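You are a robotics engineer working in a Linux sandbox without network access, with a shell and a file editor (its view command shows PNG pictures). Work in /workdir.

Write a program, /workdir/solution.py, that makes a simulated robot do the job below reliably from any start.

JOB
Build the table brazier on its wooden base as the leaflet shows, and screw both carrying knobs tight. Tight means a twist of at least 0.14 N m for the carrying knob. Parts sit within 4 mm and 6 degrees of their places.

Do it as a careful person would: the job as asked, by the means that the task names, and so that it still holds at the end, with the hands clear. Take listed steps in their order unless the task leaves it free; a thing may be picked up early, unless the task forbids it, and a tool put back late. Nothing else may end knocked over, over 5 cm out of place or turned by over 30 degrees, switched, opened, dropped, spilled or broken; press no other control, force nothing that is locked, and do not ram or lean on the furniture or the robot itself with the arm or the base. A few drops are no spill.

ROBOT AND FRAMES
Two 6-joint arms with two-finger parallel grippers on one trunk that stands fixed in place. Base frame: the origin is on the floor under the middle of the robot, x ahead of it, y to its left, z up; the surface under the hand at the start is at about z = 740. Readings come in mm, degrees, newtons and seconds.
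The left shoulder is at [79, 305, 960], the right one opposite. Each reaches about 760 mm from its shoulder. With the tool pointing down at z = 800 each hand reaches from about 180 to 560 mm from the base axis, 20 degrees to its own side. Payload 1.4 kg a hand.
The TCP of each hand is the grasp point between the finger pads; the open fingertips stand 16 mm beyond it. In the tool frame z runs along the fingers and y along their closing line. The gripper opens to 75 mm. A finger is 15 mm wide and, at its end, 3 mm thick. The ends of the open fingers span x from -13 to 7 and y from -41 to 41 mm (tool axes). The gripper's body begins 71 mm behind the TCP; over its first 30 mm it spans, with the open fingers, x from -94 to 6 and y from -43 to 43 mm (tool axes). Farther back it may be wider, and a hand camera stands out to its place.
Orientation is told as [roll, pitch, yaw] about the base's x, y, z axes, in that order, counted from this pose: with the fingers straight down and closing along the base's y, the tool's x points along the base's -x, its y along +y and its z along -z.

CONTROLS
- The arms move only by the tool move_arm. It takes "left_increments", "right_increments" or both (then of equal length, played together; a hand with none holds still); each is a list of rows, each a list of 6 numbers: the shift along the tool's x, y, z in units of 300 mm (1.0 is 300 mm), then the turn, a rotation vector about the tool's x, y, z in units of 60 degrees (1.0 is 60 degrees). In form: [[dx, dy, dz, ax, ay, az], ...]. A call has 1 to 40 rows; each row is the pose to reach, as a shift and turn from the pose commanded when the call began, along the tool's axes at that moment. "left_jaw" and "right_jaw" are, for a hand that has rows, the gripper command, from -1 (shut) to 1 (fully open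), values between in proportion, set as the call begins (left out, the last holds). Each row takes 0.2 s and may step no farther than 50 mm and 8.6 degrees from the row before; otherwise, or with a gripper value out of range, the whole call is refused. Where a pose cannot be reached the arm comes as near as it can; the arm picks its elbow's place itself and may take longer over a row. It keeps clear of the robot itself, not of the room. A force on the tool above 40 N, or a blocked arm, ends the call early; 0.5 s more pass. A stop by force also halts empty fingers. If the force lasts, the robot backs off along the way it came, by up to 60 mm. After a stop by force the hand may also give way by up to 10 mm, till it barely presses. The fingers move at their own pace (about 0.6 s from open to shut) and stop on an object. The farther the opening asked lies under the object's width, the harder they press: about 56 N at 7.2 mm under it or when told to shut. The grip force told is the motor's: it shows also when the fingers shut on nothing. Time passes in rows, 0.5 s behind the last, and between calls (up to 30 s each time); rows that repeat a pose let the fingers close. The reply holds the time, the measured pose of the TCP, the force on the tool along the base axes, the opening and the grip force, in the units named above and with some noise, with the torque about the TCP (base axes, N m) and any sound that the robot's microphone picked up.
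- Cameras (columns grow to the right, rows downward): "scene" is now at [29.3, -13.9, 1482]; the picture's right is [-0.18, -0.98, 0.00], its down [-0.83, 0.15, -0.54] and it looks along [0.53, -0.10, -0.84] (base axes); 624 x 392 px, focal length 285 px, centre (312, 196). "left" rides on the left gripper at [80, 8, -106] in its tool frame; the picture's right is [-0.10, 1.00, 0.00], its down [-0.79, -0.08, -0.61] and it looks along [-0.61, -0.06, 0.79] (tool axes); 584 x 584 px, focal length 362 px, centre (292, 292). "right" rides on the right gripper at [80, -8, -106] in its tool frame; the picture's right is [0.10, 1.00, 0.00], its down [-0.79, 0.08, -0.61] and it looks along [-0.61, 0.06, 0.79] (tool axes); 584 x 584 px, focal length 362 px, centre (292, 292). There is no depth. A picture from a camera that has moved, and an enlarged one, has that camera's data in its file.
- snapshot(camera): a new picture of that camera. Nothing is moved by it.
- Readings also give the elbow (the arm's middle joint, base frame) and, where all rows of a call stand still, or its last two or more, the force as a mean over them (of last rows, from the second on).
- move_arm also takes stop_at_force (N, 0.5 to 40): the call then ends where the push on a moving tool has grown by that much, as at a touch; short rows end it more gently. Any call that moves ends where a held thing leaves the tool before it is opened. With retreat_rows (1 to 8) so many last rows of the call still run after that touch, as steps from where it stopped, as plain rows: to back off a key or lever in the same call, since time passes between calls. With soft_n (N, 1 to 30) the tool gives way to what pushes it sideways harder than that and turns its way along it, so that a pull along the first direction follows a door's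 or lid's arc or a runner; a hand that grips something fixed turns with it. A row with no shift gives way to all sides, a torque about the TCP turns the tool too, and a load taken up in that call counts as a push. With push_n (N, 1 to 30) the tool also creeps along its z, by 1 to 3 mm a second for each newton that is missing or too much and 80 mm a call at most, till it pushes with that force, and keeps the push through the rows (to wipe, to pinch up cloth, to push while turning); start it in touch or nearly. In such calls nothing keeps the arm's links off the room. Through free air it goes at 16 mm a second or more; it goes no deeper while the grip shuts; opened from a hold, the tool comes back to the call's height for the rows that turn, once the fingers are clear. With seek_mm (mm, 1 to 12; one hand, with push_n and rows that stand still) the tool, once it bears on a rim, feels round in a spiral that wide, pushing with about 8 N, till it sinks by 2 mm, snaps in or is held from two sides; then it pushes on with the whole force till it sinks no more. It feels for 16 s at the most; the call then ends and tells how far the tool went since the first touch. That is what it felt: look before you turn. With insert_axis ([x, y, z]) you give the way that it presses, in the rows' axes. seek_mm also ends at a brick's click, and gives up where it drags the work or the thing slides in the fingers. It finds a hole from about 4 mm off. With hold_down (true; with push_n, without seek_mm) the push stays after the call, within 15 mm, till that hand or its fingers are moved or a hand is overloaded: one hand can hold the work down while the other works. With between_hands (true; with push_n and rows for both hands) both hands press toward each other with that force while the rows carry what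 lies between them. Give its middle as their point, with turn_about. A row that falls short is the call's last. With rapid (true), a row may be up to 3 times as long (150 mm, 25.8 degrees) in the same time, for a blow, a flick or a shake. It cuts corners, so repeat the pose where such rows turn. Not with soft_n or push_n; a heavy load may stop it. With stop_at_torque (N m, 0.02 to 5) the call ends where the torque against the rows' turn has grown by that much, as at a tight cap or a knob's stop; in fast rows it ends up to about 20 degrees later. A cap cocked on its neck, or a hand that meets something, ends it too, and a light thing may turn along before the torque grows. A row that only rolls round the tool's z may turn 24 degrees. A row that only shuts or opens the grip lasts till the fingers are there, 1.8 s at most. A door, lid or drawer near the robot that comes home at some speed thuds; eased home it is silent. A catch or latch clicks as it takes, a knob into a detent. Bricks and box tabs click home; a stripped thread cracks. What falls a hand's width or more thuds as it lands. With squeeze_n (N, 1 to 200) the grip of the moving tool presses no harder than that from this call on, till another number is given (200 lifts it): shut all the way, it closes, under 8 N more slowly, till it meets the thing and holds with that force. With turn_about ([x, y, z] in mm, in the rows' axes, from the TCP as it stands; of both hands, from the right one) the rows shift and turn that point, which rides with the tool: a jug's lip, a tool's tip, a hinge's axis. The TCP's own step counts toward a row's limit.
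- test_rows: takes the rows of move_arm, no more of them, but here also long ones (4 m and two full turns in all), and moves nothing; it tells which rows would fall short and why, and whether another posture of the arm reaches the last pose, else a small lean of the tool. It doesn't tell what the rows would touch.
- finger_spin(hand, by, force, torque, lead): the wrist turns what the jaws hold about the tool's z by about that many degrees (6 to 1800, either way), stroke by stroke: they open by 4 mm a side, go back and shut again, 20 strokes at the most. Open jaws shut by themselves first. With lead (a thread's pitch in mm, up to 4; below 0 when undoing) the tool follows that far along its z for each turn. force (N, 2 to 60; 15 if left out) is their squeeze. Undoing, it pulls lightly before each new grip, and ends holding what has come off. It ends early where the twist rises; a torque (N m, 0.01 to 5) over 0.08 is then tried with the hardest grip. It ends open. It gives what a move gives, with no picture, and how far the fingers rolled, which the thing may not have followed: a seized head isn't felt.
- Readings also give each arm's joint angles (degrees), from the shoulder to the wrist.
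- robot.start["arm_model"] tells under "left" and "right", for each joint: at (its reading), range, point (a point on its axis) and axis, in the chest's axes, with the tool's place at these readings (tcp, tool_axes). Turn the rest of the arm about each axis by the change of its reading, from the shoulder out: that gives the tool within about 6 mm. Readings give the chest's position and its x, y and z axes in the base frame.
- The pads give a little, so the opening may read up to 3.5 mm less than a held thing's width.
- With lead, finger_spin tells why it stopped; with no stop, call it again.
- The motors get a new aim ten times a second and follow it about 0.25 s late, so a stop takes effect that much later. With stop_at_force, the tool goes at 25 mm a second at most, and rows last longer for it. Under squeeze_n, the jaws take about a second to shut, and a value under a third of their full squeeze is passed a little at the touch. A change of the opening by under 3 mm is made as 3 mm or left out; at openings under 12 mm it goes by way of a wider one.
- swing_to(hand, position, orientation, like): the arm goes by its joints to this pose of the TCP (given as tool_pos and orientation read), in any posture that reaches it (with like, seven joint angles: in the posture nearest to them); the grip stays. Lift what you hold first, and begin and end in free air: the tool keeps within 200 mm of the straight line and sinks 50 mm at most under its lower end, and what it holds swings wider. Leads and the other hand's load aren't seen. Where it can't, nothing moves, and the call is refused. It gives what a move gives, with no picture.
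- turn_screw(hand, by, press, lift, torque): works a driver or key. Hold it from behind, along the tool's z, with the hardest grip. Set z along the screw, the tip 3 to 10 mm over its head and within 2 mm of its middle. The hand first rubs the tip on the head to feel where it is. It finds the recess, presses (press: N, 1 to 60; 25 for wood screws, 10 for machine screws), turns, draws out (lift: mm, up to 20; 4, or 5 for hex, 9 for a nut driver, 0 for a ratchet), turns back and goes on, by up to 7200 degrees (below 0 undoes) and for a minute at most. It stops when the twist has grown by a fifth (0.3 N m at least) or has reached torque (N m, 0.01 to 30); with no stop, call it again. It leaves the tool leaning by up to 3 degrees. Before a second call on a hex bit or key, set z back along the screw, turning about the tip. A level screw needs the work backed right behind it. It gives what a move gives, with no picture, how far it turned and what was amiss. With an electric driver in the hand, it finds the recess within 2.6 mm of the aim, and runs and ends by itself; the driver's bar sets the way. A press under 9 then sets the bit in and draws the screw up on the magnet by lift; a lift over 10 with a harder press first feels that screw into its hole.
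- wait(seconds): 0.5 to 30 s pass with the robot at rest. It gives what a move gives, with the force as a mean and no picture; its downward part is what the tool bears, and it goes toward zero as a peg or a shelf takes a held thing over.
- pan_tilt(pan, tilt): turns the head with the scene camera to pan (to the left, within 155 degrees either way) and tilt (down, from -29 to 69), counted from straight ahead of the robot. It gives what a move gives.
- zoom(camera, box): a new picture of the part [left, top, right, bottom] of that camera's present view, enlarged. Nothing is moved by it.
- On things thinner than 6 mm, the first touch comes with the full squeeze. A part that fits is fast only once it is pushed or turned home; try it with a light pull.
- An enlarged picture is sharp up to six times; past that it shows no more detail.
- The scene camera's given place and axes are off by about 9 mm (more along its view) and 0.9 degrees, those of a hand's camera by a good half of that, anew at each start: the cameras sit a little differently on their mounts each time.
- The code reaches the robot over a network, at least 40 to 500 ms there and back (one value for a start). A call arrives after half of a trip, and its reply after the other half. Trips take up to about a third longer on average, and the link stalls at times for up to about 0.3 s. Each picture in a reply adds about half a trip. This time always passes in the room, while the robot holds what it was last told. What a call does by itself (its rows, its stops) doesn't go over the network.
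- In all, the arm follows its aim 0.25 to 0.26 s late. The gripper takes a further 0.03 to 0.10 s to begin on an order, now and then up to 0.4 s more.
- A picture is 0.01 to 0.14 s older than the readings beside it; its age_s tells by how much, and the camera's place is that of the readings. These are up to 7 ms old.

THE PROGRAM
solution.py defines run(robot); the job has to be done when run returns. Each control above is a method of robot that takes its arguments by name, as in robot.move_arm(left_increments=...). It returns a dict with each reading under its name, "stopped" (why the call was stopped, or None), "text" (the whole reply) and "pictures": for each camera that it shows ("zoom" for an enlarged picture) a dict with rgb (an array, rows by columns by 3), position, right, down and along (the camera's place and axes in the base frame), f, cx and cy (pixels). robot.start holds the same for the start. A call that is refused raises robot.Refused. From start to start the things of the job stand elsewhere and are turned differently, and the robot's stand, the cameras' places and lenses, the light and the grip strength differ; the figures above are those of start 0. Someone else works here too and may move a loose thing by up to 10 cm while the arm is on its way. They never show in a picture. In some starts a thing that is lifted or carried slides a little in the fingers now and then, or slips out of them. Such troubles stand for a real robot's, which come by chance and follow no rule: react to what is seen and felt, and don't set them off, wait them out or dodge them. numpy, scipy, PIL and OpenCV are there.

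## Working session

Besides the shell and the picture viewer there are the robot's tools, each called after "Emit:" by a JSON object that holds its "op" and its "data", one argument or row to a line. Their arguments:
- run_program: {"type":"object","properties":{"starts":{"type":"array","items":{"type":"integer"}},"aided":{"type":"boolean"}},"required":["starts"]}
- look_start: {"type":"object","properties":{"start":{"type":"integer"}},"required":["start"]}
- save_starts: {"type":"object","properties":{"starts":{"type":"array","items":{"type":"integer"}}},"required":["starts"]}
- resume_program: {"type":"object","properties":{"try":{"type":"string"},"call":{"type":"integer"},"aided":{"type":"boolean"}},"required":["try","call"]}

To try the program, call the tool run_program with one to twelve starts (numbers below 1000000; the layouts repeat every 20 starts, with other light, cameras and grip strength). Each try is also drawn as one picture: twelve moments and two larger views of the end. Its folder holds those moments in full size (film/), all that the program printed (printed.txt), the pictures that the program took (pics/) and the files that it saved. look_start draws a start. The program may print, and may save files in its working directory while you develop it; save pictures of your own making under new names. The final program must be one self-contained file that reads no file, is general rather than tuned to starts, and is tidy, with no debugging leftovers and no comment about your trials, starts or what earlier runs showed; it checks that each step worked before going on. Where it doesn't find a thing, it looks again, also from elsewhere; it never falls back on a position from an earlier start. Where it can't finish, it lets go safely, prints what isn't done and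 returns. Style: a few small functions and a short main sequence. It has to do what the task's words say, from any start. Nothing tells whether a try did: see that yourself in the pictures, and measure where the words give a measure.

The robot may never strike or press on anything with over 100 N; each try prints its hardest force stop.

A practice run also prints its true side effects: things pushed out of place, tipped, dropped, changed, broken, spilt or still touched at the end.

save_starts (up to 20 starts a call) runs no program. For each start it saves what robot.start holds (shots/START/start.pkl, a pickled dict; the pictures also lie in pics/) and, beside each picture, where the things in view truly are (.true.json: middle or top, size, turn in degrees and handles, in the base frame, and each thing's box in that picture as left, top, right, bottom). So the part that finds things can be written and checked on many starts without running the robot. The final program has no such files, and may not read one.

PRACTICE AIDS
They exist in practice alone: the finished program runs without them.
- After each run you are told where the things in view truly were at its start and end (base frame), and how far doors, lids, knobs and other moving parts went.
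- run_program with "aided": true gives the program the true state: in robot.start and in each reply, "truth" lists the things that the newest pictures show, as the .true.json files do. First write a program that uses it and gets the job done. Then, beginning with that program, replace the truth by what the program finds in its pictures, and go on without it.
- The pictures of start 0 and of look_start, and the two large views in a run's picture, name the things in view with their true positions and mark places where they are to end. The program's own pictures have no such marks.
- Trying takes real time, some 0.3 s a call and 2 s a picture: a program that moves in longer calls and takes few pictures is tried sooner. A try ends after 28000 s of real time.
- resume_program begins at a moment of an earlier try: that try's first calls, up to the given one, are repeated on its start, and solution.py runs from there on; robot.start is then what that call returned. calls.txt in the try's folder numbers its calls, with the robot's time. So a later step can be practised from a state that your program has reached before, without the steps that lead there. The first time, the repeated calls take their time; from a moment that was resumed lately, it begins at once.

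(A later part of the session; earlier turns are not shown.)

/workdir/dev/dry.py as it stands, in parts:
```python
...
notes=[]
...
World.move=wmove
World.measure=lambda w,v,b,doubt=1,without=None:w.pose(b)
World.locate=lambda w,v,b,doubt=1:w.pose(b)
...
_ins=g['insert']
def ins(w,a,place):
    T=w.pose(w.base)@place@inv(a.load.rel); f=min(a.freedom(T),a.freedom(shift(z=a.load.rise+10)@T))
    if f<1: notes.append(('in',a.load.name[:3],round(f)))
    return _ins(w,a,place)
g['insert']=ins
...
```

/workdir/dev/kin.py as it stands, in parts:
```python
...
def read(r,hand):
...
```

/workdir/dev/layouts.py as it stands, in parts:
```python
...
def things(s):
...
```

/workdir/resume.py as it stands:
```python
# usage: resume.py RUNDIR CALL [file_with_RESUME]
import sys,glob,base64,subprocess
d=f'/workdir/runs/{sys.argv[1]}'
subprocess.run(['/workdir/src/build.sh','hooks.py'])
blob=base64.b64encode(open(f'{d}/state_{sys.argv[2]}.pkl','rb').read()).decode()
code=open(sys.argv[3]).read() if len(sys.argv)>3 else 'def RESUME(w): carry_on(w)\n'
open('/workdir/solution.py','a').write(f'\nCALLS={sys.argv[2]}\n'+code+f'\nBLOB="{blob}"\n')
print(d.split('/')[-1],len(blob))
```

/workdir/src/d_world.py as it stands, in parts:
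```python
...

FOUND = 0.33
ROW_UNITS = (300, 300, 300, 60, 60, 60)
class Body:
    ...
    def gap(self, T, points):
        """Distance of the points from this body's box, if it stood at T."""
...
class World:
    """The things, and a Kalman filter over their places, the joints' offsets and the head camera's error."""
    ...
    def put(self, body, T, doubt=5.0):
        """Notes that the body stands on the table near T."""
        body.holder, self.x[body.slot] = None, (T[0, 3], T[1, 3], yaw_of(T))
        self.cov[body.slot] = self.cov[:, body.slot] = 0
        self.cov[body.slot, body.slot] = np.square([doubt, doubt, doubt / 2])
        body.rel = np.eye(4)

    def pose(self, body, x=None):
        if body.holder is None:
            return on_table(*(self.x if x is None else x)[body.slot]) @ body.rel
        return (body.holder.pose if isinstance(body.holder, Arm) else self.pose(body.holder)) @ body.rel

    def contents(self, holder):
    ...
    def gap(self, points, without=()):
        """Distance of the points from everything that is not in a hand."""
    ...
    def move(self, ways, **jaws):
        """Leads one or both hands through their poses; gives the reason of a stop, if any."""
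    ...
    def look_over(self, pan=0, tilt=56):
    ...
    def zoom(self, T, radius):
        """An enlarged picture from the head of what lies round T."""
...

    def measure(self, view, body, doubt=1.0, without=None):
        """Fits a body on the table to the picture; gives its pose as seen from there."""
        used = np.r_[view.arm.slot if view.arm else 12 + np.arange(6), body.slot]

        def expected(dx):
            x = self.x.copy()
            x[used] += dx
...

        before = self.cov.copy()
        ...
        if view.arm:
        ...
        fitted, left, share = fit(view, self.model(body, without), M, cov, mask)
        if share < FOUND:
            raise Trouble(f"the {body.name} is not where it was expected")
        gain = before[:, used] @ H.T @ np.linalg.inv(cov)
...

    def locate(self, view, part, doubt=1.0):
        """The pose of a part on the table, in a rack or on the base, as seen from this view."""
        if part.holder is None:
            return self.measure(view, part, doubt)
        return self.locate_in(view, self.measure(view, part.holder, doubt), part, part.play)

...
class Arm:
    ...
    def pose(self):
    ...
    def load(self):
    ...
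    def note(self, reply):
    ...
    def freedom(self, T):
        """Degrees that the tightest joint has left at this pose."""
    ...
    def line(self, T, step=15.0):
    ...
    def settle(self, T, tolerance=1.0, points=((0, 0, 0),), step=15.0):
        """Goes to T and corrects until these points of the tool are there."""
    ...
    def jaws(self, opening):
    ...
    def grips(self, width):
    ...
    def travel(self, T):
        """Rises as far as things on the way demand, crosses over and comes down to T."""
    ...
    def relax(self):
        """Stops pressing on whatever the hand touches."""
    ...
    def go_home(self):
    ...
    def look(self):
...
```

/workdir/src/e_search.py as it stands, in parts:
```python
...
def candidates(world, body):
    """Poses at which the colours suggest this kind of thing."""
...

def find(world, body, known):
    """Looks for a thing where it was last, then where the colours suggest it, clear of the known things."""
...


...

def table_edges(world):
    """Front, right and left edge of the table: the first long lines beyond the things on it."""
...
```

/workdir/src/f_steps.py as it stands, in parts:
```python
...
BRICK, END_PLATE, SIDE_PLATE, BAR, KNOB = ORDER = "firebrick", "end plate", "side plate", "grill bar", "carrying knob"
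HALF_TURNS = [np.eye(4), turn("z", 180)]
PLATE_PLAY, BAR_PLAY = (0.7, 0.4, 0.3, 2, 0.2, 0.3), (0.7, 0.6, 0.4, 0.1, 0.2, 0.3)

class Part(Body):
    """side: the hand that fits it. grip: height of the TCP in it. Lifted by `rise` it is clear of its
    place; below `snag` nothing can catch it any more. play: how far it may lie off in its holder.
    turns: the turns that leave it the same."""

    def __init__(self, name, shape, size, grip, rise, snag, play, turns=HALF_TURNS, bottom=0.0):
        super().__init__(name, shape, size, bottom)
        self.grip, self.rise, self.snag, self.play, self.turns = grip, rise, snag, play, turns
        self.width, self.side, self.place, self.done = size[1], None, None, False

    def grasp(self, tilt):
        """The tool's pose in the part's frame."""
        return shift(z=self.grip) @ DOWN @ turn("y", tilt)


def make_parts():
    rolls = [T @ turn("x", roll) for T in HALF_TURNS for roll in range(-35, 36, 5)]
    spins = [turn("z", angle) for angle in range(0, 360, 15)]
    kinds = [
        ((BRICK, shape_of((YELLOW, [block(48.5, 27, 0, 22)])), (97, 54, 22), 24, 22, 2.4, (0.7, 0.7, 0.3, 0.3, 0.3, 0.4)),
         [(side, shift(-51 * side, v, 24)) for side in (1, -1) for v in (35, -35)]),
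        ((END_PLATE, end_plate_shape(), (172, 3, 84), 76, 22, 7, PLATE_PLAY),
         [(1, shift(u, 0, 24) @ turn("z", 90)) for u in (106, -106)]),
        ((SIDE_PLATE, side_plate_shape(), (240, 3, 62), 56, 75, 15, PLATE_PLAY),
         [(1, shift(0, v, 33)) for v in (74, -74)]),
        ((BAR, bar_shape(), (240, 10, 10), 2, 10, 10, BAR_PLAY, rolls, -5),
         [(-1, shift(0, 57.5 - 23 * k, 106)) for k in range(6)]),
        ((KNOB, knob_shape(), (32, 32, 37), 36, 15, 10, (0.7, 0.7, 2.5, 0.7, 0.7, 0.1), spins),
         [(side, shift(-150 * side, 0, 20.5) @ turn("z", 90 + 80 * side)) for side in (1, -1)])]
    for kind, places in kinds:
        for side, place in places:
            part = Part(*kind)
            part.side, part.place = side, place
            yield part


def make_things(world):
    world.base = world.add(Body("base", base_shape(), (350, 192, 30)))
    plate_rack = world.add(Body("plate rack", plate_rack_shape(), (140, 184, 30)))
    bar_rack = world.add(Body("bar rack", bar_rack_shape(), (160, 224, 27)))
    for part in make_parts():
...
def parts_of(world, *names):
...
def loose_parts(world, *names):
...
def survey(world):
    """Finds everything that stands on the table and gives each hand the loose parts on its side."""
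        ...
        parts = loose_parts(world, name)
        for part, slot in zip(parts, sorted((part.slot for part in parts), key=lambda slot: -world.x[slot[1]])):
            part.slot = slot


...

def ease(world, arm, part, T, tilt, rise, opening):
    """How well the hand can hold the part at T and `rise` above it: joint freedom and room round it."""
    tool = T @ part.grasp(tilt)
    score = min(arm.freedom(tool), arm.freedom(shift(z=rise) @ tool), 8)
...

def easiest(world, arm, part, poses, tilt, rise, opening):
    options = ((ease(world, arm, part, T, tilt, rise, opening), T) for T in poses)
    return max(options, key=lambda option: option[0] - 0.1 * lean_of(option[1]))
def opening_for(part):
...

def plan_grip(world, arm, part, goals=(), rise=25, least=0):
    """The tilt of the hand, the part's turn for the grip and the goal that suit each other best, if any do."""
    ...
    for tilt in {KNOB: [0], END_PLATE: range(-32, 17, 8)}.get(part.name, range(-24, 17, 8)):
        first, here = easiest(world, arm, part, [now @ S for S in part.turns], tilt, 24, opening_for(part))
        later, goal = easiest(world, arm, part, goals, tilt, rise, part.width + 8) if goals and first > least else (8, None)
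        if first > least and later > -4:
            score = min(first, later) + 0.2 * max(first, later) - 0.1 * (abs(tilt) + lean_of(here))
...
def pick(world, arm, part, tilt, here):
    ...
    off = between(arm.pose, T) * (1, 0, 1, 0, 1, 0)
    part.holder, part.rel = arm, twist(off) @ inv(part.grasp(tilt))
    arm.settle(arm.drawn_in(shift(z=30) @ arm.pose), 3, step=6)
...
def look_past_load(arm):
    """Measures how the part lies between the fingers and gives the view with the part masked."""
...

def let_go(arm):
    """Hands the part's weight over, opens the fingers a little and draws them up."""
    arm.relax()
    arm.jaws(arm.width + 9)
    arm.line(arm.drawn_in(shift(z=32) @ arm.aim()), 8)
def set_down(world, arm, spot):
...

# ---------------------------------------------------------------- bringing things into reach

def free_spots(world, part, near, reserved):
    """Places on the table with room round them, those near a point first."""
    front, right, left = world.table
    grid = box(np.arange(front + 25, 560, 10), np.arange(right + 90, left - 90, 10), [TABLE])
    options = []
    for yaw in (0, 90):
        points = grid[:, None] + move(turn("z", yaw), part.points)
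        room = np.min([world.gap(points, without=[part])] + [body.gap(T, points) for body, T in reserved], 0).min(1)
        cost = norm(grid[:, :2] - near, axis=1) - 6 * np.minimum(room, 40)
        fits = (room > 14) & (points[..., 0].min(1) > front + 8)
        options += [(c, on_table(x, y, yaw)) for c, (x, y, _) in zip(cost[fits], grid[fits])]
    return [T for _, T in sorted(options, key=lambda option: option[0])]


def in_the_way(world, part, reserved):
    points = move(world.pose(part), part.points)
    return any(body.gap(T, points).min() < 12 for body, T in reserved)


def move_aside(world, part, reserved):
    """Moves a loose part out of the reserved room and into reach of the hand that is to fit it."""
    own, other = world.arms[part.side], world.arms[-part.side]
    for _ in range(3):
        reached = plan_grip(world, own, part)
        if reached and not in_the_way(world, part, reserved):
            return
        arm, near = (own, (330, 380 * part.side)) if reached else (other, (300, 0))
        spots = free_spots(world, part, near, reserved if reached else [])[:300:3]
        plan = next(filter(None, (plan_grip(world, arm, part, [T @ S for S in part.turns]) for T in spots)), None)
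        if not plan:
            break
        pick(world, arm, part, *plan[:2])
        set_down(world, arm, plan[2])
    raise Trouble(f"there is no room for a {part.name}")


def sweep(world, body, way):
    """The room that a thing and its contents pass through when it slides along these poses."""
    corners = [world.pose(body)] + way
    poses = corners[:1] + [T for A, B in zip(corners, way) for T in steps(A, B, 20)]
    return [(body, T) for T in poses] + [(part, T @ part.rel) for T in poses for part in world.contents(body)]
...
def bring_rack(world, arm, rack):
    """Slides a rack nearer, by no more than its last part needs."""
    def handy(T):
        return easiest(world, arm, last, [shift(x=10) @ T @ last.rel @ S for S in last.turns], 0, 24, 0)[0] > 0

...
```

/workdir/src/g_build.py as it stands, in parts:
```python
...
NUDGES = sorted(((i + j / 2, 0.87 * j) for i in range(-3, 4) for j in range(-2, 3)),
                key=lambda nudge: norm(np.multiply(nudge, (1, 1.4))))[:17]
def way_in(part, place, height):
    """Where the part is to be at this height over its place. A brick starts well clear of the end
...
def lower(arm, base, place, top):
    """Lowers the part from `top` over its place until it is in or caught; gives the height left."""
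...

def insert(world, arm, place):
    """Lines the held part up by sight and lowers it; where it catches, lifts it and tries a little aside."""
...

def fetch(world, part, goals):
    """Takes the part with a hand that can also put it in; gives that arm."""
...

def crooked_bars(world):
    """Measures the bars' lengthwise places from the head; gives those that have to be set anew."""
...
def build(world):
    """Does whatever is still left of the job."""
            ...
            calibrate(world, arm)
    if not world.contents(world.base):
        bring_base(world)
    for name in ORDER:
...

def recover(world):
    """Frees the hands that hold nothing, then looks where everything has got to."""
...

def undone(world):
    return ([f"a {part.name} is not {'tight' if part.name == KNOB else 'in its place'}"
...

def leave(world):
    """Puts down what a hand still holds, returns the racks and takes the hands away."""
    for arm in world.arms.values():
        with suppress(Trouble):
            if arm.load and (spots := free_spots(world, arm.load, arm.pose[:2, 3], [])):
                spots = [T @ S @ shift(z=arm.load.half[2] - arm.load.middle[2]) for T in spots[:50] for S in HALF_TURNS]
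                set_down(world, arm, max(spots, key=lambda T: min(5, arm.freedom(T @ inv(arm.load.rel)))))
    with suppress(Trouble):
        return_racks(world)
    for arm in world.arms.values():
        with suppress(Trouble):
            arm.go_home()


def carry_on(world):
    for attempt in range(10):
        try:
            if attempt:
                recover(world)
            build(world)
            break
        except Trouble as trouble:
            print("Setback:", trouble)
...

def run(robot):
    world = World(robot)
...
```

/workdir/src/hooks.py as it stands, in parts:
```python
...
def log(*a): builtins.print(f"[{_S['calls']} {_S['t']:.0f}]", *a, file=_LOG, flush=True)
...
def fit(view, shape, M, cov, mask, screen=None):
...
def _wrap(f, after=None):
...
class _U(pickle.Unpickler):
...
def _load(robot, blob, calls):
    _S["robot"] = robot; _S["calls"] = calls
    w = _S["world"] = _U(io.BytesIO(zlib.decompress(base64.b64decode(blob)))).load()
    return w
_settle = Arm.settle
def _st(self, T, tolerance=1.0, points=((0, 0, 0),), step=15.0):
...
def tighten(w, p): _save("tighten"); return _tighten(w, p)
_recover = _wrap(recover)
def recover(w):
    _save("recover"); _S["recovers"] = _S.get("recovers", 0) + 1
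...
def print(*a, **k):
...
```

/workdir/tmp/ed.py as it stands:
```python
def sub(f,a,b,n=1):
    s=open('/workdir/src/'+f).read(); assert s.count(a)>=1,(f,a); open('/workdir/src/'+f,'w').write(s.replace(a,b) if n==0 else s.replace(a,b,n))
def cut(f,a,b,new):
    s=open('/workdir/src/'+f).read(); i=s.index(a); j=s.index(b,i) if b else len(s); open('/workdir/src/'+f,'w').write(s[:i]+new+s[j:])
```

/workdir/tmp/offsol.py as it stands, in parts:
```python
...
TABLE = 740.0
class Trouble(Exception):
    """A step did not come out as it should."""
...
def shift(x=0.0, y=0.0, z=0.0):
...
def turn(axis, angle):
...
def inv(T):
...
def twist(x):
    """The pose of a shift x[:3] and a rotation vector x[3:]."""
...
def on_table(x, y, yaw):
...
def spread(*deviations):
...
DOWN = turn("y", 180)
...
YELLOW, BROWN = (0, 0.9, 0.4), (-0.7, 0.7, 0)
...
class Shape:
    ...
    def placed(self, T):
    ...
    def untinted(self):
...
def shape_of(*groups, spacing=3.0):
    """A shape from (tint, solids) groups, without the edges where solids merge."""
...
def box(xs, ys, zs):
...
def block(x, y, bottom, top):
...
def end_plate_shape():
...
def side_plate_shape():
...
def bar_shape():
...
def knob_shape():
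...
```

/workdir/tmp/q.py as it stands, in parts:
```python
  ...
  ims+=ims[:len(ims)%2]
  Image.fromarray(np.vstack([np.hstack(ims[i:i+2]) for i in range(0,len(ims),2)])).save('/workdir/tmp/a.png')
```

```bash
cd /workdir; python - <<'EOF'
import sys; sys.path.insert(0,'/workdir/tmp')
from ed import *
# world: table bodies need no rel
sub('d_world.py','''        self.cov[body.slot, body.slot] = np.square([doubt, doubt, doubt / 2])
        body.rel = np.eye(4)
''','''        self.cov[body.slot, body.slot] = np.square([doubt, doubt, doubt / 2])
''')
sub('d_world.py','[body.slot]) @ body.rel','[body.slot])')
sub('d_world.py','FOUND = 0.33','FOUND, CLEARLY_FOUND = 0.33, 0.48  # shares of an outline that have to show in a picture')
sub('d_world.py','def measure(self, view, body, doubt=1.0, without=None):','def measure(self, view, body, doubt=1.0, without=None, least=FOUND):')
sub('d_world.py','''        if share < FOUND:
            raise Trouble(f"the {body.name} is not where''','''        if share < least:
            raise Trouble(f"the {body.name} is not where''')
sub('d_world.py','return self.measure(view, part, doubt)','return self.measure(view, part, doubt, least=CLEARLY_FOUND)')
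cut('e_search.py','def find(','def table_edges','''def stand_as_seen(world, view, knob):
    """Sets the knob's model on its foot or on its head, whichever matches the picture better."""
    M, shares = inv(world.camera(view)) @ world.pose(knob), {}
    for upturned in (False, True):
        knob.stand(upturned)
        shares[upturned] = fit(view, knob.shape, M, spread(8, 8, 1, 0.1, 0.1, 0.1), view.mask)[2]
    knob.stand(max(shares, key=shares.get))


def find(world, body, known, least):
    """Looks for a thing where it was last, then where the colours suggest it, clear of the known things."""
    last = world.pose(body)
    for T in [last] * bool(world.table) + candidates(world, body):
        centre = move(T, [(0, 0, 10)])
        if any(other.gap(world.pose(other), centre)[0] < 8 for other in known):
            continue
        world.put(body, T, doubt=18 if body.name == "plate rack" else 7)
        view = world.zoom(T, body.half.max() + 30)
        if body.name == KNOB:
            stand_as_seen(world, view, body)
        try:
            world.measure(view, body, least=least if isinstance(body, Part) else FOUND)
            return True
        except Trouble:
            world.put(body, last)
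    return False


def search(world, bodies):
    """Finds these things, turning the head to other sides for those that don't show."""
    missing = list(bodies)
    for pan, tilt in ((0, 56), (22, 52), (-22, 52), (0, 67), (0, 44)):
        world.look_over(pan, tilt)
        for body in missing[:]:
            known = [b for b in world.bodies if b not in missing and b.holder not in missing]
            if find(world, body, known, CLEARLY_FOUND if tilt > 44 else FOUND):
                missing.remove(body)
        if not missing:
            return
    raise Trouble(f"no {missing[0].name} is to be seen")


''')
cut('f_steps.py','class Part','def make_things','''class Part(Body):
    """side: the hand that fits it. grip: height of the TCP in it. Lifted by `rise` it is clear of its
    place; below `snag` nothing can catch it any more. play: how far it may lie off in its holder.
    turns: the turns that leave it the same. source: the holder and the place it was last taken from."""

    def __init__(self, name, shape, size, grip, rise, snag, play, turns=HALF_TURNS, bottom=0.0):
        super().__init__(name, shape, size, bottom)
        self.grip, self.rise, self.snag, self.play, self.turns = grip, rise, snag, play, turns
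        self.width, self.upturned, self.done = size[1], False, False
        self.side = self.place = self.source = None

    def grasp(self, tilt):
        """The tool's pose in the part's frame."""
        return shift(z=self.grip) @ DOWN @ turn("y", tilt)

    def stand(self, upturned):
        """A knob that stands on its head is taken by its foot."""
        if upturned != self.upturned:
            self.shape, self.upturned = self.shape.placed(shift(z=37) @ turn("x", 180)), upturned
            self.width, self.grip = (22, 39) if upturned else (32, 36)


def make_parts():
    rolls = [T @ turn("x", roll) for T in HALF_TURNS for roll in range(-35, 36, 5)]
    spins = [turn("z", angle) for angle in range(0, 360, 15)]
    kinds = [
        ((BRICK, shape_of((YELLOW, [block(48.5, 27, 0, 22)])), (97, 54, 22), 24, 22, 2.4, (0.7, 0.7, 0.3, 0.3, 0.3, 0.4)),
         [(side, shift(-51 * side, v, 24)) for side in (1, -1) for v in (35, -35)]),
        ((END_PLATE, end_plate_shape(), (172, 3, 84), 76, 22, 7, PLATE_PLAY),
         [(1, shift(u, 0, 24) @ turn("z", 90)) for u in (106, -106)]),
        ((SIDE_PLATE, side_plate_shape(), (240, 3, 62), 56, 75, 15, PLATE_PLAY),
         [(1, shift(0, v, 33)) for v in (74, -74)]),
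        ((BAR, bar_shape(), (240, 10, 10), 2, 10, 10, BAR_PLAY, rolls, -5),
         [(-1, shift(0, 57.5 - 23 * k, 106)) for k in range(6)]),
        ((KNOB, knob_shape(), (32, 32, 37), 36, 15, 10, (0.7, 0.7, 2.5, 0.7, 0.7, 0.1), spins),
         [(side, shift(-150 * side, 0, 20.5) @ turn("z", 90 + 80 * side)) for side in (1, -1)])]
    for kind, places in kinds:
        for side, place in places:
            part = Part(*kind)
            part.side, part.place = side, place
            yield part


''')
sub('f_steps.py','''        for part, slot in zip(parts, sorted((part.slot for part in parts), key=lambda slot: -world.x[slot[1]])):
            part.slot = slot
''','''        leftmost_first = sorted(parts, key=lambda part: -world.pose(part)[1, 3])
        for part, (slot, upturned) in zip(parts, [(other.slot, other.upturned) for other in leftmost_first]):
            part.slot = slot
            part.stand(upturned)
''')
sub('f_steps.py','def ease(world, arm, part, T, tilt, rise, opening):','def ease(world, arm, part, T, grasp, rise, opening):')
sub('f_steps.py','tool = T @ part.grasp(tilt)','tool = T @ grasp')
sub('f_steps.py','def easiest(world, arm, part, poses, tilt, rise, opening):\n    options = ((ease(world, arm, part, T, tilt,','def easiest(world, arm, part, poses, grasp, rise, opening):\n    options = ((ease(world, arm, part, T, grasp,')
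sub('f_steps.py','''        first, here = easiest(world, arm, part, [now @ S for S in part.turns], tilt, 24, opening_for(part))
        later, goal = easiest(world, arm, part, goals, tilt, rise, part.width + 8) if goals and first > least else (8, None)
''','''        grasp = part.grasp(tilt)
        first, here = easiest(world, arm, part, [now @ S for S in part.turns], grasp, 24, opening_for(part))
        later, goal = easiest(world, arm, part, goals, grasp, rise, part.width + 9) if goals and first > least else (8, None)
''')
sub('f_steps.py','for S in last.turns], 0, 24, 0)[0] > 0','for S in last.turns], last.grasp(0), 24, 0)[0] > 0')
sub('f_steps.py','''    part.holder, part.rel = arm, twist(off)''','''    part.source = part.holder, part.rel
    part.holder, part.rel = arm, twist(off)''')
sub('f_steps.py','''    let_go(arm)
    world.measure(arm.look(), part)

''','''    let_go(arm)
    world.locate(arm.look(), part)

''')
cut('f_steps.py','# ---------------------------------------------------------------- bringing things into reach','def sweep','''def free_spots(world, part, near, reserved):
    """Places on the table with room round them, those near a point first."""
    front, right, left = world.table
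    grid = box(np.arange(max(front + 25, 245), 560, 10), np.arange(right + 90, left - 90, 10), [TABLE])
    options = []
    for yaw in (0, 90):
        points = grid[:, None] + move(turn("z", yaw), part.points)
        room = np.min([world.gap(points, without=[part])] + [body.gap(T, points) for body, T in reserved], 0).min(1)
        cost = norm(grid[:, :2] - near, axis=1) - 6 * np.minimum(room, 40)
        fits = (room > 14) & (points[..., 0].min(1) > front + 8)
        options += [(c, on_table(x, y, yaw)) for c, (x, y, _) in zip(cost[fits], grid[fits])]
    return [T for _, T in sorted(options, key=lambda option: option[0])][:450:3]


def set_aside(world, arm, near, reserved=()):
    """Sets the held part down on a free place near a point."""
    part = arm.load
    for spot in free_spots(world, part, near, reserved):
        score, T = easiest(world, arm, part, [spot @ S for S in part.turns], inv(part.rel), 25, part.width + 9)
        if score > 0:
            return set_down(world, arm, T)
    raise Trouble(f"there is no room to set a {part.name} down")


def own_side(arm):
    return 330, 380 * arm.side


def relocate(world, arm, part, near, reserved):
    """Moves a loose part to a free place near a point; tells whether this hand could."""
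    if plan_grip(world, arm, part, least=-2):
        for spot in free_spots(world, part, near, reserved):
            if plan := plan_grip(world, arm, part, [spot @ S for S in part.turns], least=-2, least_later=0):
                pick(world, arm, part, *plan[:2])
                set_down(world, arm, plan[2])
                return True
    return False


def in_the_way(world, part, reserved, margin=12):
    points = move(world.pose(part), part.points)
    return any(body.gap(T, points).min() < margin for body, T in reserved)


def move_aside(world, part, reserved):
    """Moves a loose part out of the reserved room and into reach of the hand that is to fit it.
    Where the fingers have no room, a neighbour is moved first."""
    own, other = world.arms[part.side], world.arms[-part.side]
    for _ in range(4):
        if plan_grip(world, own, part, least=-2) and not in_the_way(world, part, reserved):
            return
        moves = [(own, part, own_side(own), reserved)]
        moves += [(arm, neighbour, own_side(arm), reserved) for neighbour in loose_parts(world) for arm in (own, other)
                  if neighbour is not part and in_the_way(world, neighbour, [(part, world.pose(part))], 26)]
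        if not any(relocate(world, *args) for args in moves + [(other, part, (300, 0), [])]):
            break
    raise Trouble(f"there is no room for a {part.name}")


def turn_upright(world, knob):
    """Takes a knob that stands on its head by its foot and passes it to the other hand, which sets it down."""
    for giver in sorted(world.arms.values(), key=lambda arm: -arm.side * world.pose(knob)[1, 3]):
        if plan := plan_grip(world, giver, knob, least=-4):
            break
    else:
        raise Trouble(f"a fallen {KNOB} is out of reach")
    taker = world.arms[-giver.side]
    pick(world, giver, knob, *plan[:2])
    offered = shift(320, 0, 1020) @ turn("x", 90 * giver.side) @ turn("z", -100 * giver.side)
    giver.travel(offered)
    giver.settle(offered, 2)
    grasp = shift(z=1) @ turn("z", -90 * giver.side)
    T = offered @ knob.rel
    taker.jaws(60)
    taker.travel(T @ grasp @ shift(z=-45))
    for distance in (30, 12, 0):
        view = taker.look()
        camera = world.camera(view)
        M, _, share = fit(view, knob.shape.untinted(), inv(camera) @ T, spread(5, 5, 5, 3, 3, 0.1), view.mask)
        if share < FOUND:
            raise Trouble(f"the {KNOB} is not to be seen in the other hand")
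        T = camera @ M
        taker.settle(T @ grasp @ shift(z=-distance), 1.4, step=8)
    taker.jaws(0)
    if not taker.grips(32):
        raise Trouble(f"the {KNOB} was not taken over")
    knob.stand(upturned=False)
    knob.holder, knob.rel = taker, inv(knob.grasp(0))
    giver.jaws(40)
    giver.line(giver.aim() @ shift(z=-35))
    giver.go_home()
    set_aside(world, taker, (330, 250 * taker.side))


# ---------------------------------------------------------------- bringing things into reach

''')
sub('f_steps.py','goals=(), rise=25, least=0):','goals=(), rise=25, least=0, least_later=-4):')
sub('f_steps.py','later > -4','later > least_later')
cut('g_build.py','def insert','def crooked_bars','''def insert(world, arm, holder, place):
    """Lines the held part up by sight and lowers it; where it catches, lifts it and tries a little aside."""
    part = arm.load
    pitch = 1.6 if part.name == KNOB else 2.6
    arm.travel(world.pose(holder) @ way_in(part, place, part.rise + 18) @ inv(part.rel))
    heights = (part.rise + 10, part.rise + 4)
    for nudge in NUDGES:
        aim = place @ shift(*np.multiply(nudge, pitch))
        for height in heights:
            T = world.measure(look_past_load(arm), holder)
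            corners = move(part.rel, block(*part.half[:2], 0, 0))
            arm.settle(T @ way_in(part, aim, height) @ inv(part.rel), 0.43 * pitch, corners)
        left = lower(arm, T, aim, height)
        if left < part.snag:
            break
        heights = (left + 7 if part.name in (SIDE_PLATE, KNOB) else part.rise + 6,)
        arm.settle(T @ way_in(part, aim, heights[0] + 2) @ inv(part.rel), 3, step=6)
    else:
        raise Trouble(f"a {part.name} does not go into its place")
    part.holder, part.rel = holder, place @ shift(z=6 * (part.name == KNOB))
    let_go(arm)


def put_back(world, arm):
    """Returns the held part to its rack or to the table."""
    holder, place = arm.load.source
    if holder is None:
        return set_aside(world, arm, own_side(arm))
    turned = [place @ S for S in HALF_TURNS]
    insert(world, arm, holder, easiest(world, arm, arm.load, [world.pose(holder) @ T for T in turned], inv(arm.load.rel), 25, 20)[1])


def fetch(world, part, goals):
    """Takes the part with a hand that can also put it in; gives that arm."""
    arms = [world.arms[side] for side in ((part.side, -part.side) if part.name == BRICK else (part.side,))]
    for least in (0, 0, -4):
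        for arm in arms:
            if plan := plan_grip(world, arm, part, goals, part.rise + 10, least):
                pick(world, arm, part, *plan[:2])
                return arm
        if part.holder is None:
            move_aside(world, part, [])
        elif part.holder is not world.base:
            bring_rack(world, arms[0], part.holder)
    raise Trouble(f"a {part.name} is out of reach")


def mount(world, part):
    places = [part.place @ S for S in HALF_TURNS[:1 if part.name == KNOB else 2]]
    arm = fetch(world, part, [world.pose(world.base) @ place for place in places])
    insert(world, arm, world.base, handiest(world, arm, world.base, places))
    arm.jaws(75)
    try:
        world.locate(arm.look(), part)
    except Trouble:
        world.put(part, world.pose(part))
        raise


''')
cut('g_build.py','def put_back','def fetch','''def handiest(world, arm, holder, places):
    return max(places, key=lambda place: arm.freedom(world.pose(holder) @ place @ inv(arm.load.rel)))


def put_back(world, arm):
    """Returns the held part to its rack or to the table."""
    holder, place = arm.load.source
    if holder is None:
        set_aside(world, arm, own_side(arm))
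    else:
        insert(world, arm, holder, handiest(world, arm, holder, [place @ S for S in arm.load.turns]))


''')
sub('g_build.py','''    if not world.contents(world.base):
        bring_base''','''    for knob in loose_parts(world, KNOB):
        if knob.upturned:
            turn_upright(world, knob)
    if not world.contents(world.base):
        bring_base''')
cut('g_build.py','def recover','def undone','''def free_hands(world):
    """Lets go of what the hands only touch and puts back what they hold."""
    reply = world.robot.wait(seconds=0.5)
    for arm in world.arms.values():
        arm.note(reply)
        if arm.load and not arm.grips(arm.load.width):
            world.put(arm.load, world.pose(arm.load))
        arm.relax()
        if not arm.load:
            arm.jaws(min(75, arm.width + 10))
    for arm in sorted(world.arms.values(), key=lambda arm: bool(arm.load)):
        if arm.load:
            put_back(world, arm)
        arm.go_home()


''')
cut('g_build.py','def leave','def run(','''def leave(world):
    """Frees the hands, returns the racks and takes the hands away, as far as each of these can be done."""
    for step in (free_hands, return_racks, World.hands_away):
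        with suppress(Trouble):
            step(world)


def carry_on(world):
    for attempt in range(12):
        try:
            if attempt:
                free_hands(world)
                survey(world)
            build(world)
            break
        except Trouble as trouble:
            print("Setback:", trouble)
    leave(world)
    print("Not done: " + "; ".join(undone(world)) if undone(world) else "The brazier is built and both knobs are tight.")


''')
sub('hooks.py','''_recover = _wrap(recover)
def recover(w):''','''turn_upright = _wrap(turn_upright); put_back = _wrap(put_back)
_recover = _wrap(free_hands)
def free_hands(w):''')
sub('hooks.py','''    w = _S["world"] = _U(io.BytesIO(zlib.decompress(base64.b64decode(blob)))).load()
''','''    w = _S["world"] = _U(io.BytesIO(zlib.decompress(base64.b64decode(blob)))).load()
    for p in parts_of(w): p.__dict__.setdefault("upturned", False); p.__dict__.setdefault("source", (None, None))
''')
s=open('dev/dry.py').read()
s=s.replace("def ins(w,a,place):","def ins(w,a,h,place):").replace("T=w.pose(w.base)@place","T=w.pose(h)@place").replace("return _ins(w,a,place)","return _ins(w,a,h,place)").replace("if f<1: notes.append(('in'","if f<0: notes.append(('in'").replace("doubt=1,without=None:","doubt=1,without=None,least=0:")
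open('dev/dry.py','w').write(s)
EOF
cat > tmp/r1.py <<'EOF'
MAXREC=30
def snap(w, tag, T, r=120):
    v = w.zoom(T, r); Image.fromarray(v.rgb).save(tag + ".jpg")
def RESUME(w):
    free_hands(w); survey(w)
    knob = min(parts_of(w, KNOB), key=lambda k: abs(w.pose(k)[1, 3] + 51))
    for n, (tilt, yaw) in enumerate(((42, -30), (35, 10), (42, -70))):
        log("upturned", knob.upturned)
        if knob.upturned: turn_upright(w, knob)
        r = w.arms[1 if w.pose(knob)[1, 3] > 0 else -1]
        plan = plan_grip(w, r, knob, least=-4); pick(w, r, knob, *plan[:2])
        L = on_table(320, 60, yaw * r.side) @ DOWN @ turn("y", -tilt)
        L = shift(z=TABLE + 1 - min(move(L @ knob.rel, s)[:, 2].min() for s in knob.shape.solids)) @ L
        L = shift(*((310, 60) - (L @ knob.rel)[:2, 3])) @ L
        r.travel(shift(z=40) @ L); r.settle(shift(z=6) @ L, 1.5); r.line(shift(z=-2) @ L, 3)
        w.put(knob, on_table(320, 60, 0)); r.relax(); r.jaws(60)
        for k in range(2): Image.fromarray(r.look().rgb).save(f"h{n}{k}.jpg"); w.robot.wait(seconds=2)
        r.line(shift(z=50) @ r.aim()); r.go_home()
        w.robot.wait(seconds=10); w.look_over(); snap(w, f"h{n}2", on_table(330, 60, 0), 170)
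        search(w, [knob])
EOF
python resume.py 019_start41 93 tmp/r1.py;  export OMP_NUM_THREADS=1; (python dev/dry.py 0 100 > tmp/dry.log 2>&1 &)
```

```text
019_start41 166156
```

Emit:
{"op": "resume_program", "data": {
  "try": "019_start41",
  "call": 93
}}

```text
start 41: the program ran to its end; ended at 338 s after 74 calls; force stops 0; side effects: grill knob1 is still touched; picture: runs/021_start41/film.png
truly, at the start (base frame, mm): brazier base middle [509.0, -9.0, 763.0], turned -82.0 degrees; firebrick middle [372.0, 427.0, 751.0], turned -2.0 degrees; firebrick middle [268.0, 80.0, 751.0], turned -87.0 degrees; firebrick middle [282.0, -238.0, 751.0], turned -174.0 degrees; firebrick middle [326.0, -401.0, 751.0], turned 58.0 degrees; notched end plate middle [511.0, 388.0, 792.0], turned -122.0 degrees; side plate middle [589.0, 340.0, 781.0], turned -122.0 degrees; notched end plate middle [550.0, 364.0, 792.0], turned -122.0 degrees; side plate middle [628.0, 315.0, 781.0], turned -122.0 degrees; grill bar middle [446.0, -364.0, 767.0], turned -96.0 degrees; grill bar middle [486.0, -368.0, 767.0], turned -96.0 degrees; grill bar middle [525.0, -373.0, 767.0], turned -96.0 degrees; grill bar middle [565.0, -377.0, 767.0], turned -96.0 degrees; grill bar middle [605.0, -382.0, 767.0], turned -96.0 degrees; grill bar middle [645.0, -386.0, 767.0], turned -96.0 degrees; carrying knob middle [411.0, 224.0, 758.0], turned -101.0 degrees
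truly, at the end (base frame, mm): brazier base middle [509.0, -9.0, 763.0], turned -82.0 degrees; firebrick middle [372.0, 427.0, 751.0], turned -2.0 degrees; firebrick middle [347.0, 328.0, 751.0], turned 0.0 degrees; firebrick middle [282.0, -238.0, 751.0], turned -174.0 degrees; firebrick middle [326.0, -401.0, 751.0], turned 58.0 degrees; notched end plate middle [511.0, 388.0, 792.0], turned -122.0 degrees; side plate middle [589.0, 340.0, 781.0], turned -122.0 degrees; notched end plate middle [550.0, 364.0, 792.0], turned -122.0 degrees; side plate middle [628.0, 315.0, 781.0], turned -122.0 degrees; grill bar middle [446.0, -364.0, 767.0], turned -96.0 degrees; grill bar middle [486.0, -368.0, 767.0], turned -96.0 degrees; grill bar middle [525.0, -373.0, 767.0], turned -96.0 degrees; grill bar middle [565.0, -377.0, 767.0], turned -96.0 degrees; grill bar middle [605.0, -382.0, 767.0], turned -96.0 degrees; grill bar middle [645.0, -386.0, 767.0], turned -96.0 degrees; carrying knob middle [316.0, 85.0, 791.0], turned -46.0 degrees
Traceback (most recent call last):
  File "solution.py", line 680, in settle
    self.follow([T])
    ~~~~~~~~~~~^^^^^
  File "solution.py", line 1612, in _fo
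    _follow(self, poses, opening)
    ~~~~~~~^^^^^^^^^^^^^^^^^^^^^^
  File "solution.py", line 666, in follow
    raise Trouble(f"the {self.name} arm stopped: {stopped}")
<run_path>.Trouble: the left arm stopped: row 1 steps farther than a row can; nothing moved
```

```bash
cd /workdir; tail -30 tmp/dry.log; wc -l src/*.py; tail -40 runs/021_start41/log.txt
```

```text
70 ok moved 4 10s (SLIDE, base, 1, ([360.0, 30.0], -87, 492), [10, 10], 0) (SLIDE, plate rack, 1, [-70.0, 0.0], [10], 2) (SLIDE, plate rack, 1, [70.0, 0.0], [10], 0)
71 ok moved 4 10s (SLIDE, base, 2, ([370.0, 20.0], -92, 499), [20, 10], 0) (SLIDE, plate rack, 1, [-20.0, 0.0], [10], 1) (stroke, 26)
72 ok moved 5 9s (SLIDE, base, 2, ([360.0, 30.0], -87, 492), [10, 10], 0)
73 ok moved 2 8s (SLIDE, base, 1, ([370.0, 30.0], -87, 499), [10, 10], 0) (SLIDE, plate rack, 1, [-80.0, 0.0], [10], 2) (SLIDE, plate rack, 1, [80.0, 0.0], [10], 0)
74 ok moved 4 10s (SLIDE, base, 2, ([370.0, 30.0], -87, 499), [10, 10], 0) (SLIDE, plate rack, 2, [-90.0, 20.0], [10], 2) (SLIDE, plate rack, 2, [90.0, -20.0], [10], 0)
75 ok moved 5 10s (SLIDE, base, 2, ([340.0, 20.0], -82, 491), [10, 10], 0) (stroke, 23)
76 ok moved 4 9s (SLIDE, base, 1, ([360.0, 30.0], -87, 492), [10, 10], 0) (SLIDE, plate rack, 1, [-40.0, 20.0], [10], 1) (SLIDE, plate rack, 1, [40.0, -20.0], [10], 0)
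77 ok moved 4 9s (SLIDE, base, 1, ([370.0, 30.0], -87, 499), [10, 20], 0) (in, sid, -2) (SLIDE, plate rack, 1, [-60.0, 0.0], [10], 1) (SLIDE, plate rack, 1, [60.0, 0.0], [10], 0)
78 ok moved 3 9s (SLIDE, base, 2, ([360.0, 30.0], -87, 492), [10, 10], 0)
79 ok moved 5 10s (SLIDE, base, 1, ([360.0, 30.0], -87, 492), [28, 10], 0) (SLIDE, plate rack, 1, [-100.0, 20.0], [10], 2) (SLIDE, plate rack, 1, [100.0, -20.0], [10], 0)
80 FAIL there is no room for a firebrick moved 0 0s 
81 ok moved 3 9s (SLIDE, base, 1, ([360.0, 30.0], -87, 492), [10, 10], 0) (SLIDE, plate rack, 1, [-60.0, 0.0], [10], 1) (SLIDE, plate rack, 1, [60.0, 0.0], [10], 0)
82 ok moved 3 9s (SLIDE, base, 1, ([370.0, 30.0], -92, 496), [10, 28], 0) (stroke, 24)
83 ok moved 4 10s (SLIDE, base, 1, ([360.0, 30.0], -87, 492), [10, 10], 0) (SLIDE, plate rack, 1, [-20.0, 0.0], [10], 1)
84 ok moved 3 9s (SLIDE, base, 1, ([390.0, 30.0], -92, 511), [20, 20], 0) (SLIDE, plate rack, 1, [-50.0, 0.0], [10], 1) (stroke, 26) (SLIDE, plate rack, 1, [50.0, -0.0], [10], 0)
85 ok moved 4 10s (SLIDE, base, 1, ([370.0, 30.0], -87, 499), [20, 10], 0) (SLIDE, plate rack, 1, [-90.0, -20.0], [10], 2) (SLIDE, plate rack, 1, [90.0, 20.0], [10], 0)
86 ok moved 2 8s (SLIDE, base, 1, ([370.0, 30.0], -87, 499), [10, 10], 0) (SLIDE, plate rack, 1, [-130.0, -20.0], [20], 3) (SLIDE, plate rack, 1, [130.0, 20.0], [10], 0)
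87 ok moved 4 11s (SLIDE, base, 2, ([370.0, 30.0], -87, 499), [20, 10], 0) (SLIDE, plate rack, 2, [-90.0, 60.0], [10], 2) (SLIDE, plate rack, 2, [90.0, -60.0], [10], 0)
88 ok moved 4 9s (SLIDE, base, 1, ([360.0, 30.0], -87, 492), [10, 10], 0)
89 ok moved 3 9s (SLIDE, base, 1, ([370.0, 30.0], -87, 499), [10, 10], 0) (SLIDE, plate rack, 1, [-80.0, -20.0], [10], 2) (SLIDE, plate rack, 1, [80.0, 20.0], [10], 0)
90 ok moved 3 9s (SLIDE, base, 1, ([360.0, 30.0], -87, 492), [10, 10], 0) (SLIDE, plate rack, 1, [-80.0, -20.0], [10], 2) (SLIDE, plate rack, 1, [80.0, 20.0], [10], 0)
91 ok moved 4 10s (SLIDE, base, 2, ([370.0, 20.0], -92, 499), [20, 10], 0) (SLIDE, plate rack, 1, [-20.0, 0.0], [10], 1) (stroke, 26)
92 ok moved 5 10s (SLIDE, base, 1, ([360.0, 30.0], -87, 492), [10, 10], 0)
93 ok moved 3 9s (SLIDE, base, 1, ([370.0, 30.0], -87, 499), [10, 10], 0) (SLIDE, plate rack, 1, [-90.0, -20.0], [10], 2) (SLIDE, plate rack, 1, [90.0, 20.0], [10], 0)
94 ok moved 4 10s (SLIDE, base, 1, ([370.0, 30.0], -87, 499), [10, 10], 0) (SLIDE, plate rack, 1, [-80.0, 0.0], [10], 2) (SLIDE, plate rack, 1, [80.0, 0.0], [10], 0)
95 ok moved 3 9s (SLIDE, base, 2, ([340.0, -20.0], -97, 509), [10, 10], 0) (SLIDE, base, 2, ([340.0, 10.0], -82, 499), [10, 10], 0) (stroke, 22)
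96 ok moved 4 10s (SLIDE, base, 2, ([360.0, 30.0], -87, 492), [10, 10], 0)
97 ok moved 4 10s (SLIDE, base, 2, ([370.0, 30.0], -87, 499), [10, 10], 0) (SLIDE, plate rack, 1, [-80.0, 20.0], [10], 2) (SLIDE, plate rack, 1, [80.0, -20.0], [10], 0)
98 ok moved 4 9s (SLIDE, base, 1, ([350.0, 20.0], -87, 493), [10, 10], 0) (in, gri, 0)
99 ok moved 4 10s (SLIDE, base, 2, ([360.0, 30.0], -87, 492), [20, 10], 0) (pk, end, -32, 9, 0) (SLIDE, plate rack, 1, [-130.0, 80.0], [10], 2) (SLIDE, plate rack, 1, [130.0, -80.0], [10], 0)
  133 src/a_geometry.py
  156 src/b_models.py
  173 src/c_fitting.py
  276 src/d_world.py
  110 src/e_search.py
  420 src/f_steps.py
  247 src/g_build.py
  109 src/hooks.py
 1624 total
[131 270]    fit 16 n=2 share 0.63 w 126 d [ 4.5  7.9 -1.8  2.   0.2 -0. ] sd [0.2 0.5 1.1 1.1 1.2 0.1] 0.3s
[133 273]    settle 2 err [-0.3 -0.7 -0.1 -0.   0.1 -0.1] bias [ 0.5 -0.5  1.1  0.1 -0.   0.1] q [ -12.   11.  131.  -55.   77. -101.]
[134 273]    fit 17 n=2 share 0.61 w 133 d [ 0.4 -0.2 -0.7  0.1  0.5 -0. ] sd [0.2 0.6 1.  1.  0.9 0.1] 0.3s
[136 276]    settle 2 err [ 0.3 -0.7 -0.6 -0.  -0.1  0. ] bias [-1.1 -0.4  1.7  0.2 -0.2  0.2] q [ -15.   13.  131.  -57.   74. -102.]
[137 276]    fit 18 n=2 share 0.62 w 136 d [ 0.2  0.1 -0.1  0.1  0.3 -0. ] sd [0.2 0.5 0.8 1.  0.8 0.1] 0.3s
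[138 278]    settle 1 err [ 0.4  0.7 -0.3  0.1 -0.3 -0. ] bias [-1.1 -0.4  1.7  0.2 -0.2  0.2] q [ -18.   13.  130.  -57.   72. -103.]
[143 295] set_down  left [325. 243. 740.   0.]
[146 306]    fit 19 n=2 share 0.69 w 95 d [-0.3 -0.1  0.1  0.1  0.9 -0. ] sd [0.5 0.2 0.7 0.3 0.6 0.3] 0.2s
[147 308]    settle 1 err [-1.2 -1.2  0.8  0.3 -0.3  0.2] bias [-1.1 -0.4  1.7  0.2 -0.2  0.2] q [-11.  24. 109.  44.   1. -11.]
[152 314]    fit 20 n=2 share 0.66 w 231 d [ 0.1 -0.8 -0.2  0.  -0.1  0.1] sd [0.4 0.2 0.6 0.4 0.4 1.5] 0.3s
[152 314] pick  left carrying knob 0 [ 0.  0.  0. -0.]
[155 319]    fit 21 n=2 share 0.66 w 220 d [ 0.3 -0.2 -0.3  0.  -0.1  0. ] sd [0.4 0.2 0.8 0.4 0.4 2.2] 0.3s
[157 321]    fit 22 n=2 share 0.66 w 226 d [ 0.   0.1 -0.4  0.  -0.1  0.1] sd [0.4 0.2 0.6 0.4 0.4 2. ] 0.3s
[160 325]    settle 2 err [-0.   0.   0.1 -0.2  0.   0.1] bias [ 1.5 -0.5  1.3 -0.1  0.3 -0.1] q [-11.  23. 106.  49.   2. -11.]
[161 327]    settle 1 err [-0.5 -0.6 -0.8 -0.1  0.1  0. ] bias [ 1.5 -0.5  1.3 -0.1  0.3 -0.1] q [-11.  27. 108.  44.   2. -11.]
[164 332]    settle 2 err [-0.3  0.5  0.2  0.   0.3 -0. ] bias [-0.7 -1.3 -1.4 -0.   0.1 -0.2] q [-11.  22. 106.  50.   2. -12.]
[164 332]   -> pick 30.2 [ -0.1   0.  -36.3   0.   -0.1   0. ]
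[165 337] TEXT left hand out of reach, approached as far as the arm can: row 22 (row 22: the arm would meet the robot's body; short by 3.0 mm and 1.0 degrees)
[166 338] TEXT left hand out of reach, approached as far as the arm can: row 1 (row 1: the arm would meet the robot's body; short by 12.0 mm and 2.0 degrees)
[166 338] Traceback (most recent call last):
  File "solution.py", line 1622, in run
    try: RESUME(_load(robot, BLOB, CALLS)) if "RESUME" in globals() else _run(robot)
         ~~~~~~^^^^^^^^^^^^^^^^^^^^^^^^^^^
  File "solution.py", line 1641, in RESUME
    r.travel(shift(z=40) @ L); r.settle(shift(z=6) @ L, 1.5); r.line(shift(z=-2) @ L, 3)
                               ~~~~~~~~^^^^^^^^^^^^^^^^^^^^^
  File "solution.py", line 1580, in _st
    n = _S["calls"]; _settle(self, T, tolerance, points, step)
                     ~~~~~~~^^^^^^^^^^^^^^^^^^^^^^^^^^^^^^^^^^
  File "solution.py", line 680, in settle
    self.follow([T])
    ~~~~~~~~~~~^^^^^
  File "solution.py", line 1612, in _fo
    _follow(self, poses, opening)
    ~~~~~~~^^^^^^^^^^^^^^^^^^^^^^
  File "solution.py", line 666, in follow
    raise Trouble(f"the {self.name} arm stopped: {stopped}")
<run_path>.Trouble: the left arm stopped: row 1 steps farther than a row can; nothing moved

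[166 338] cpu 10.710273851
```

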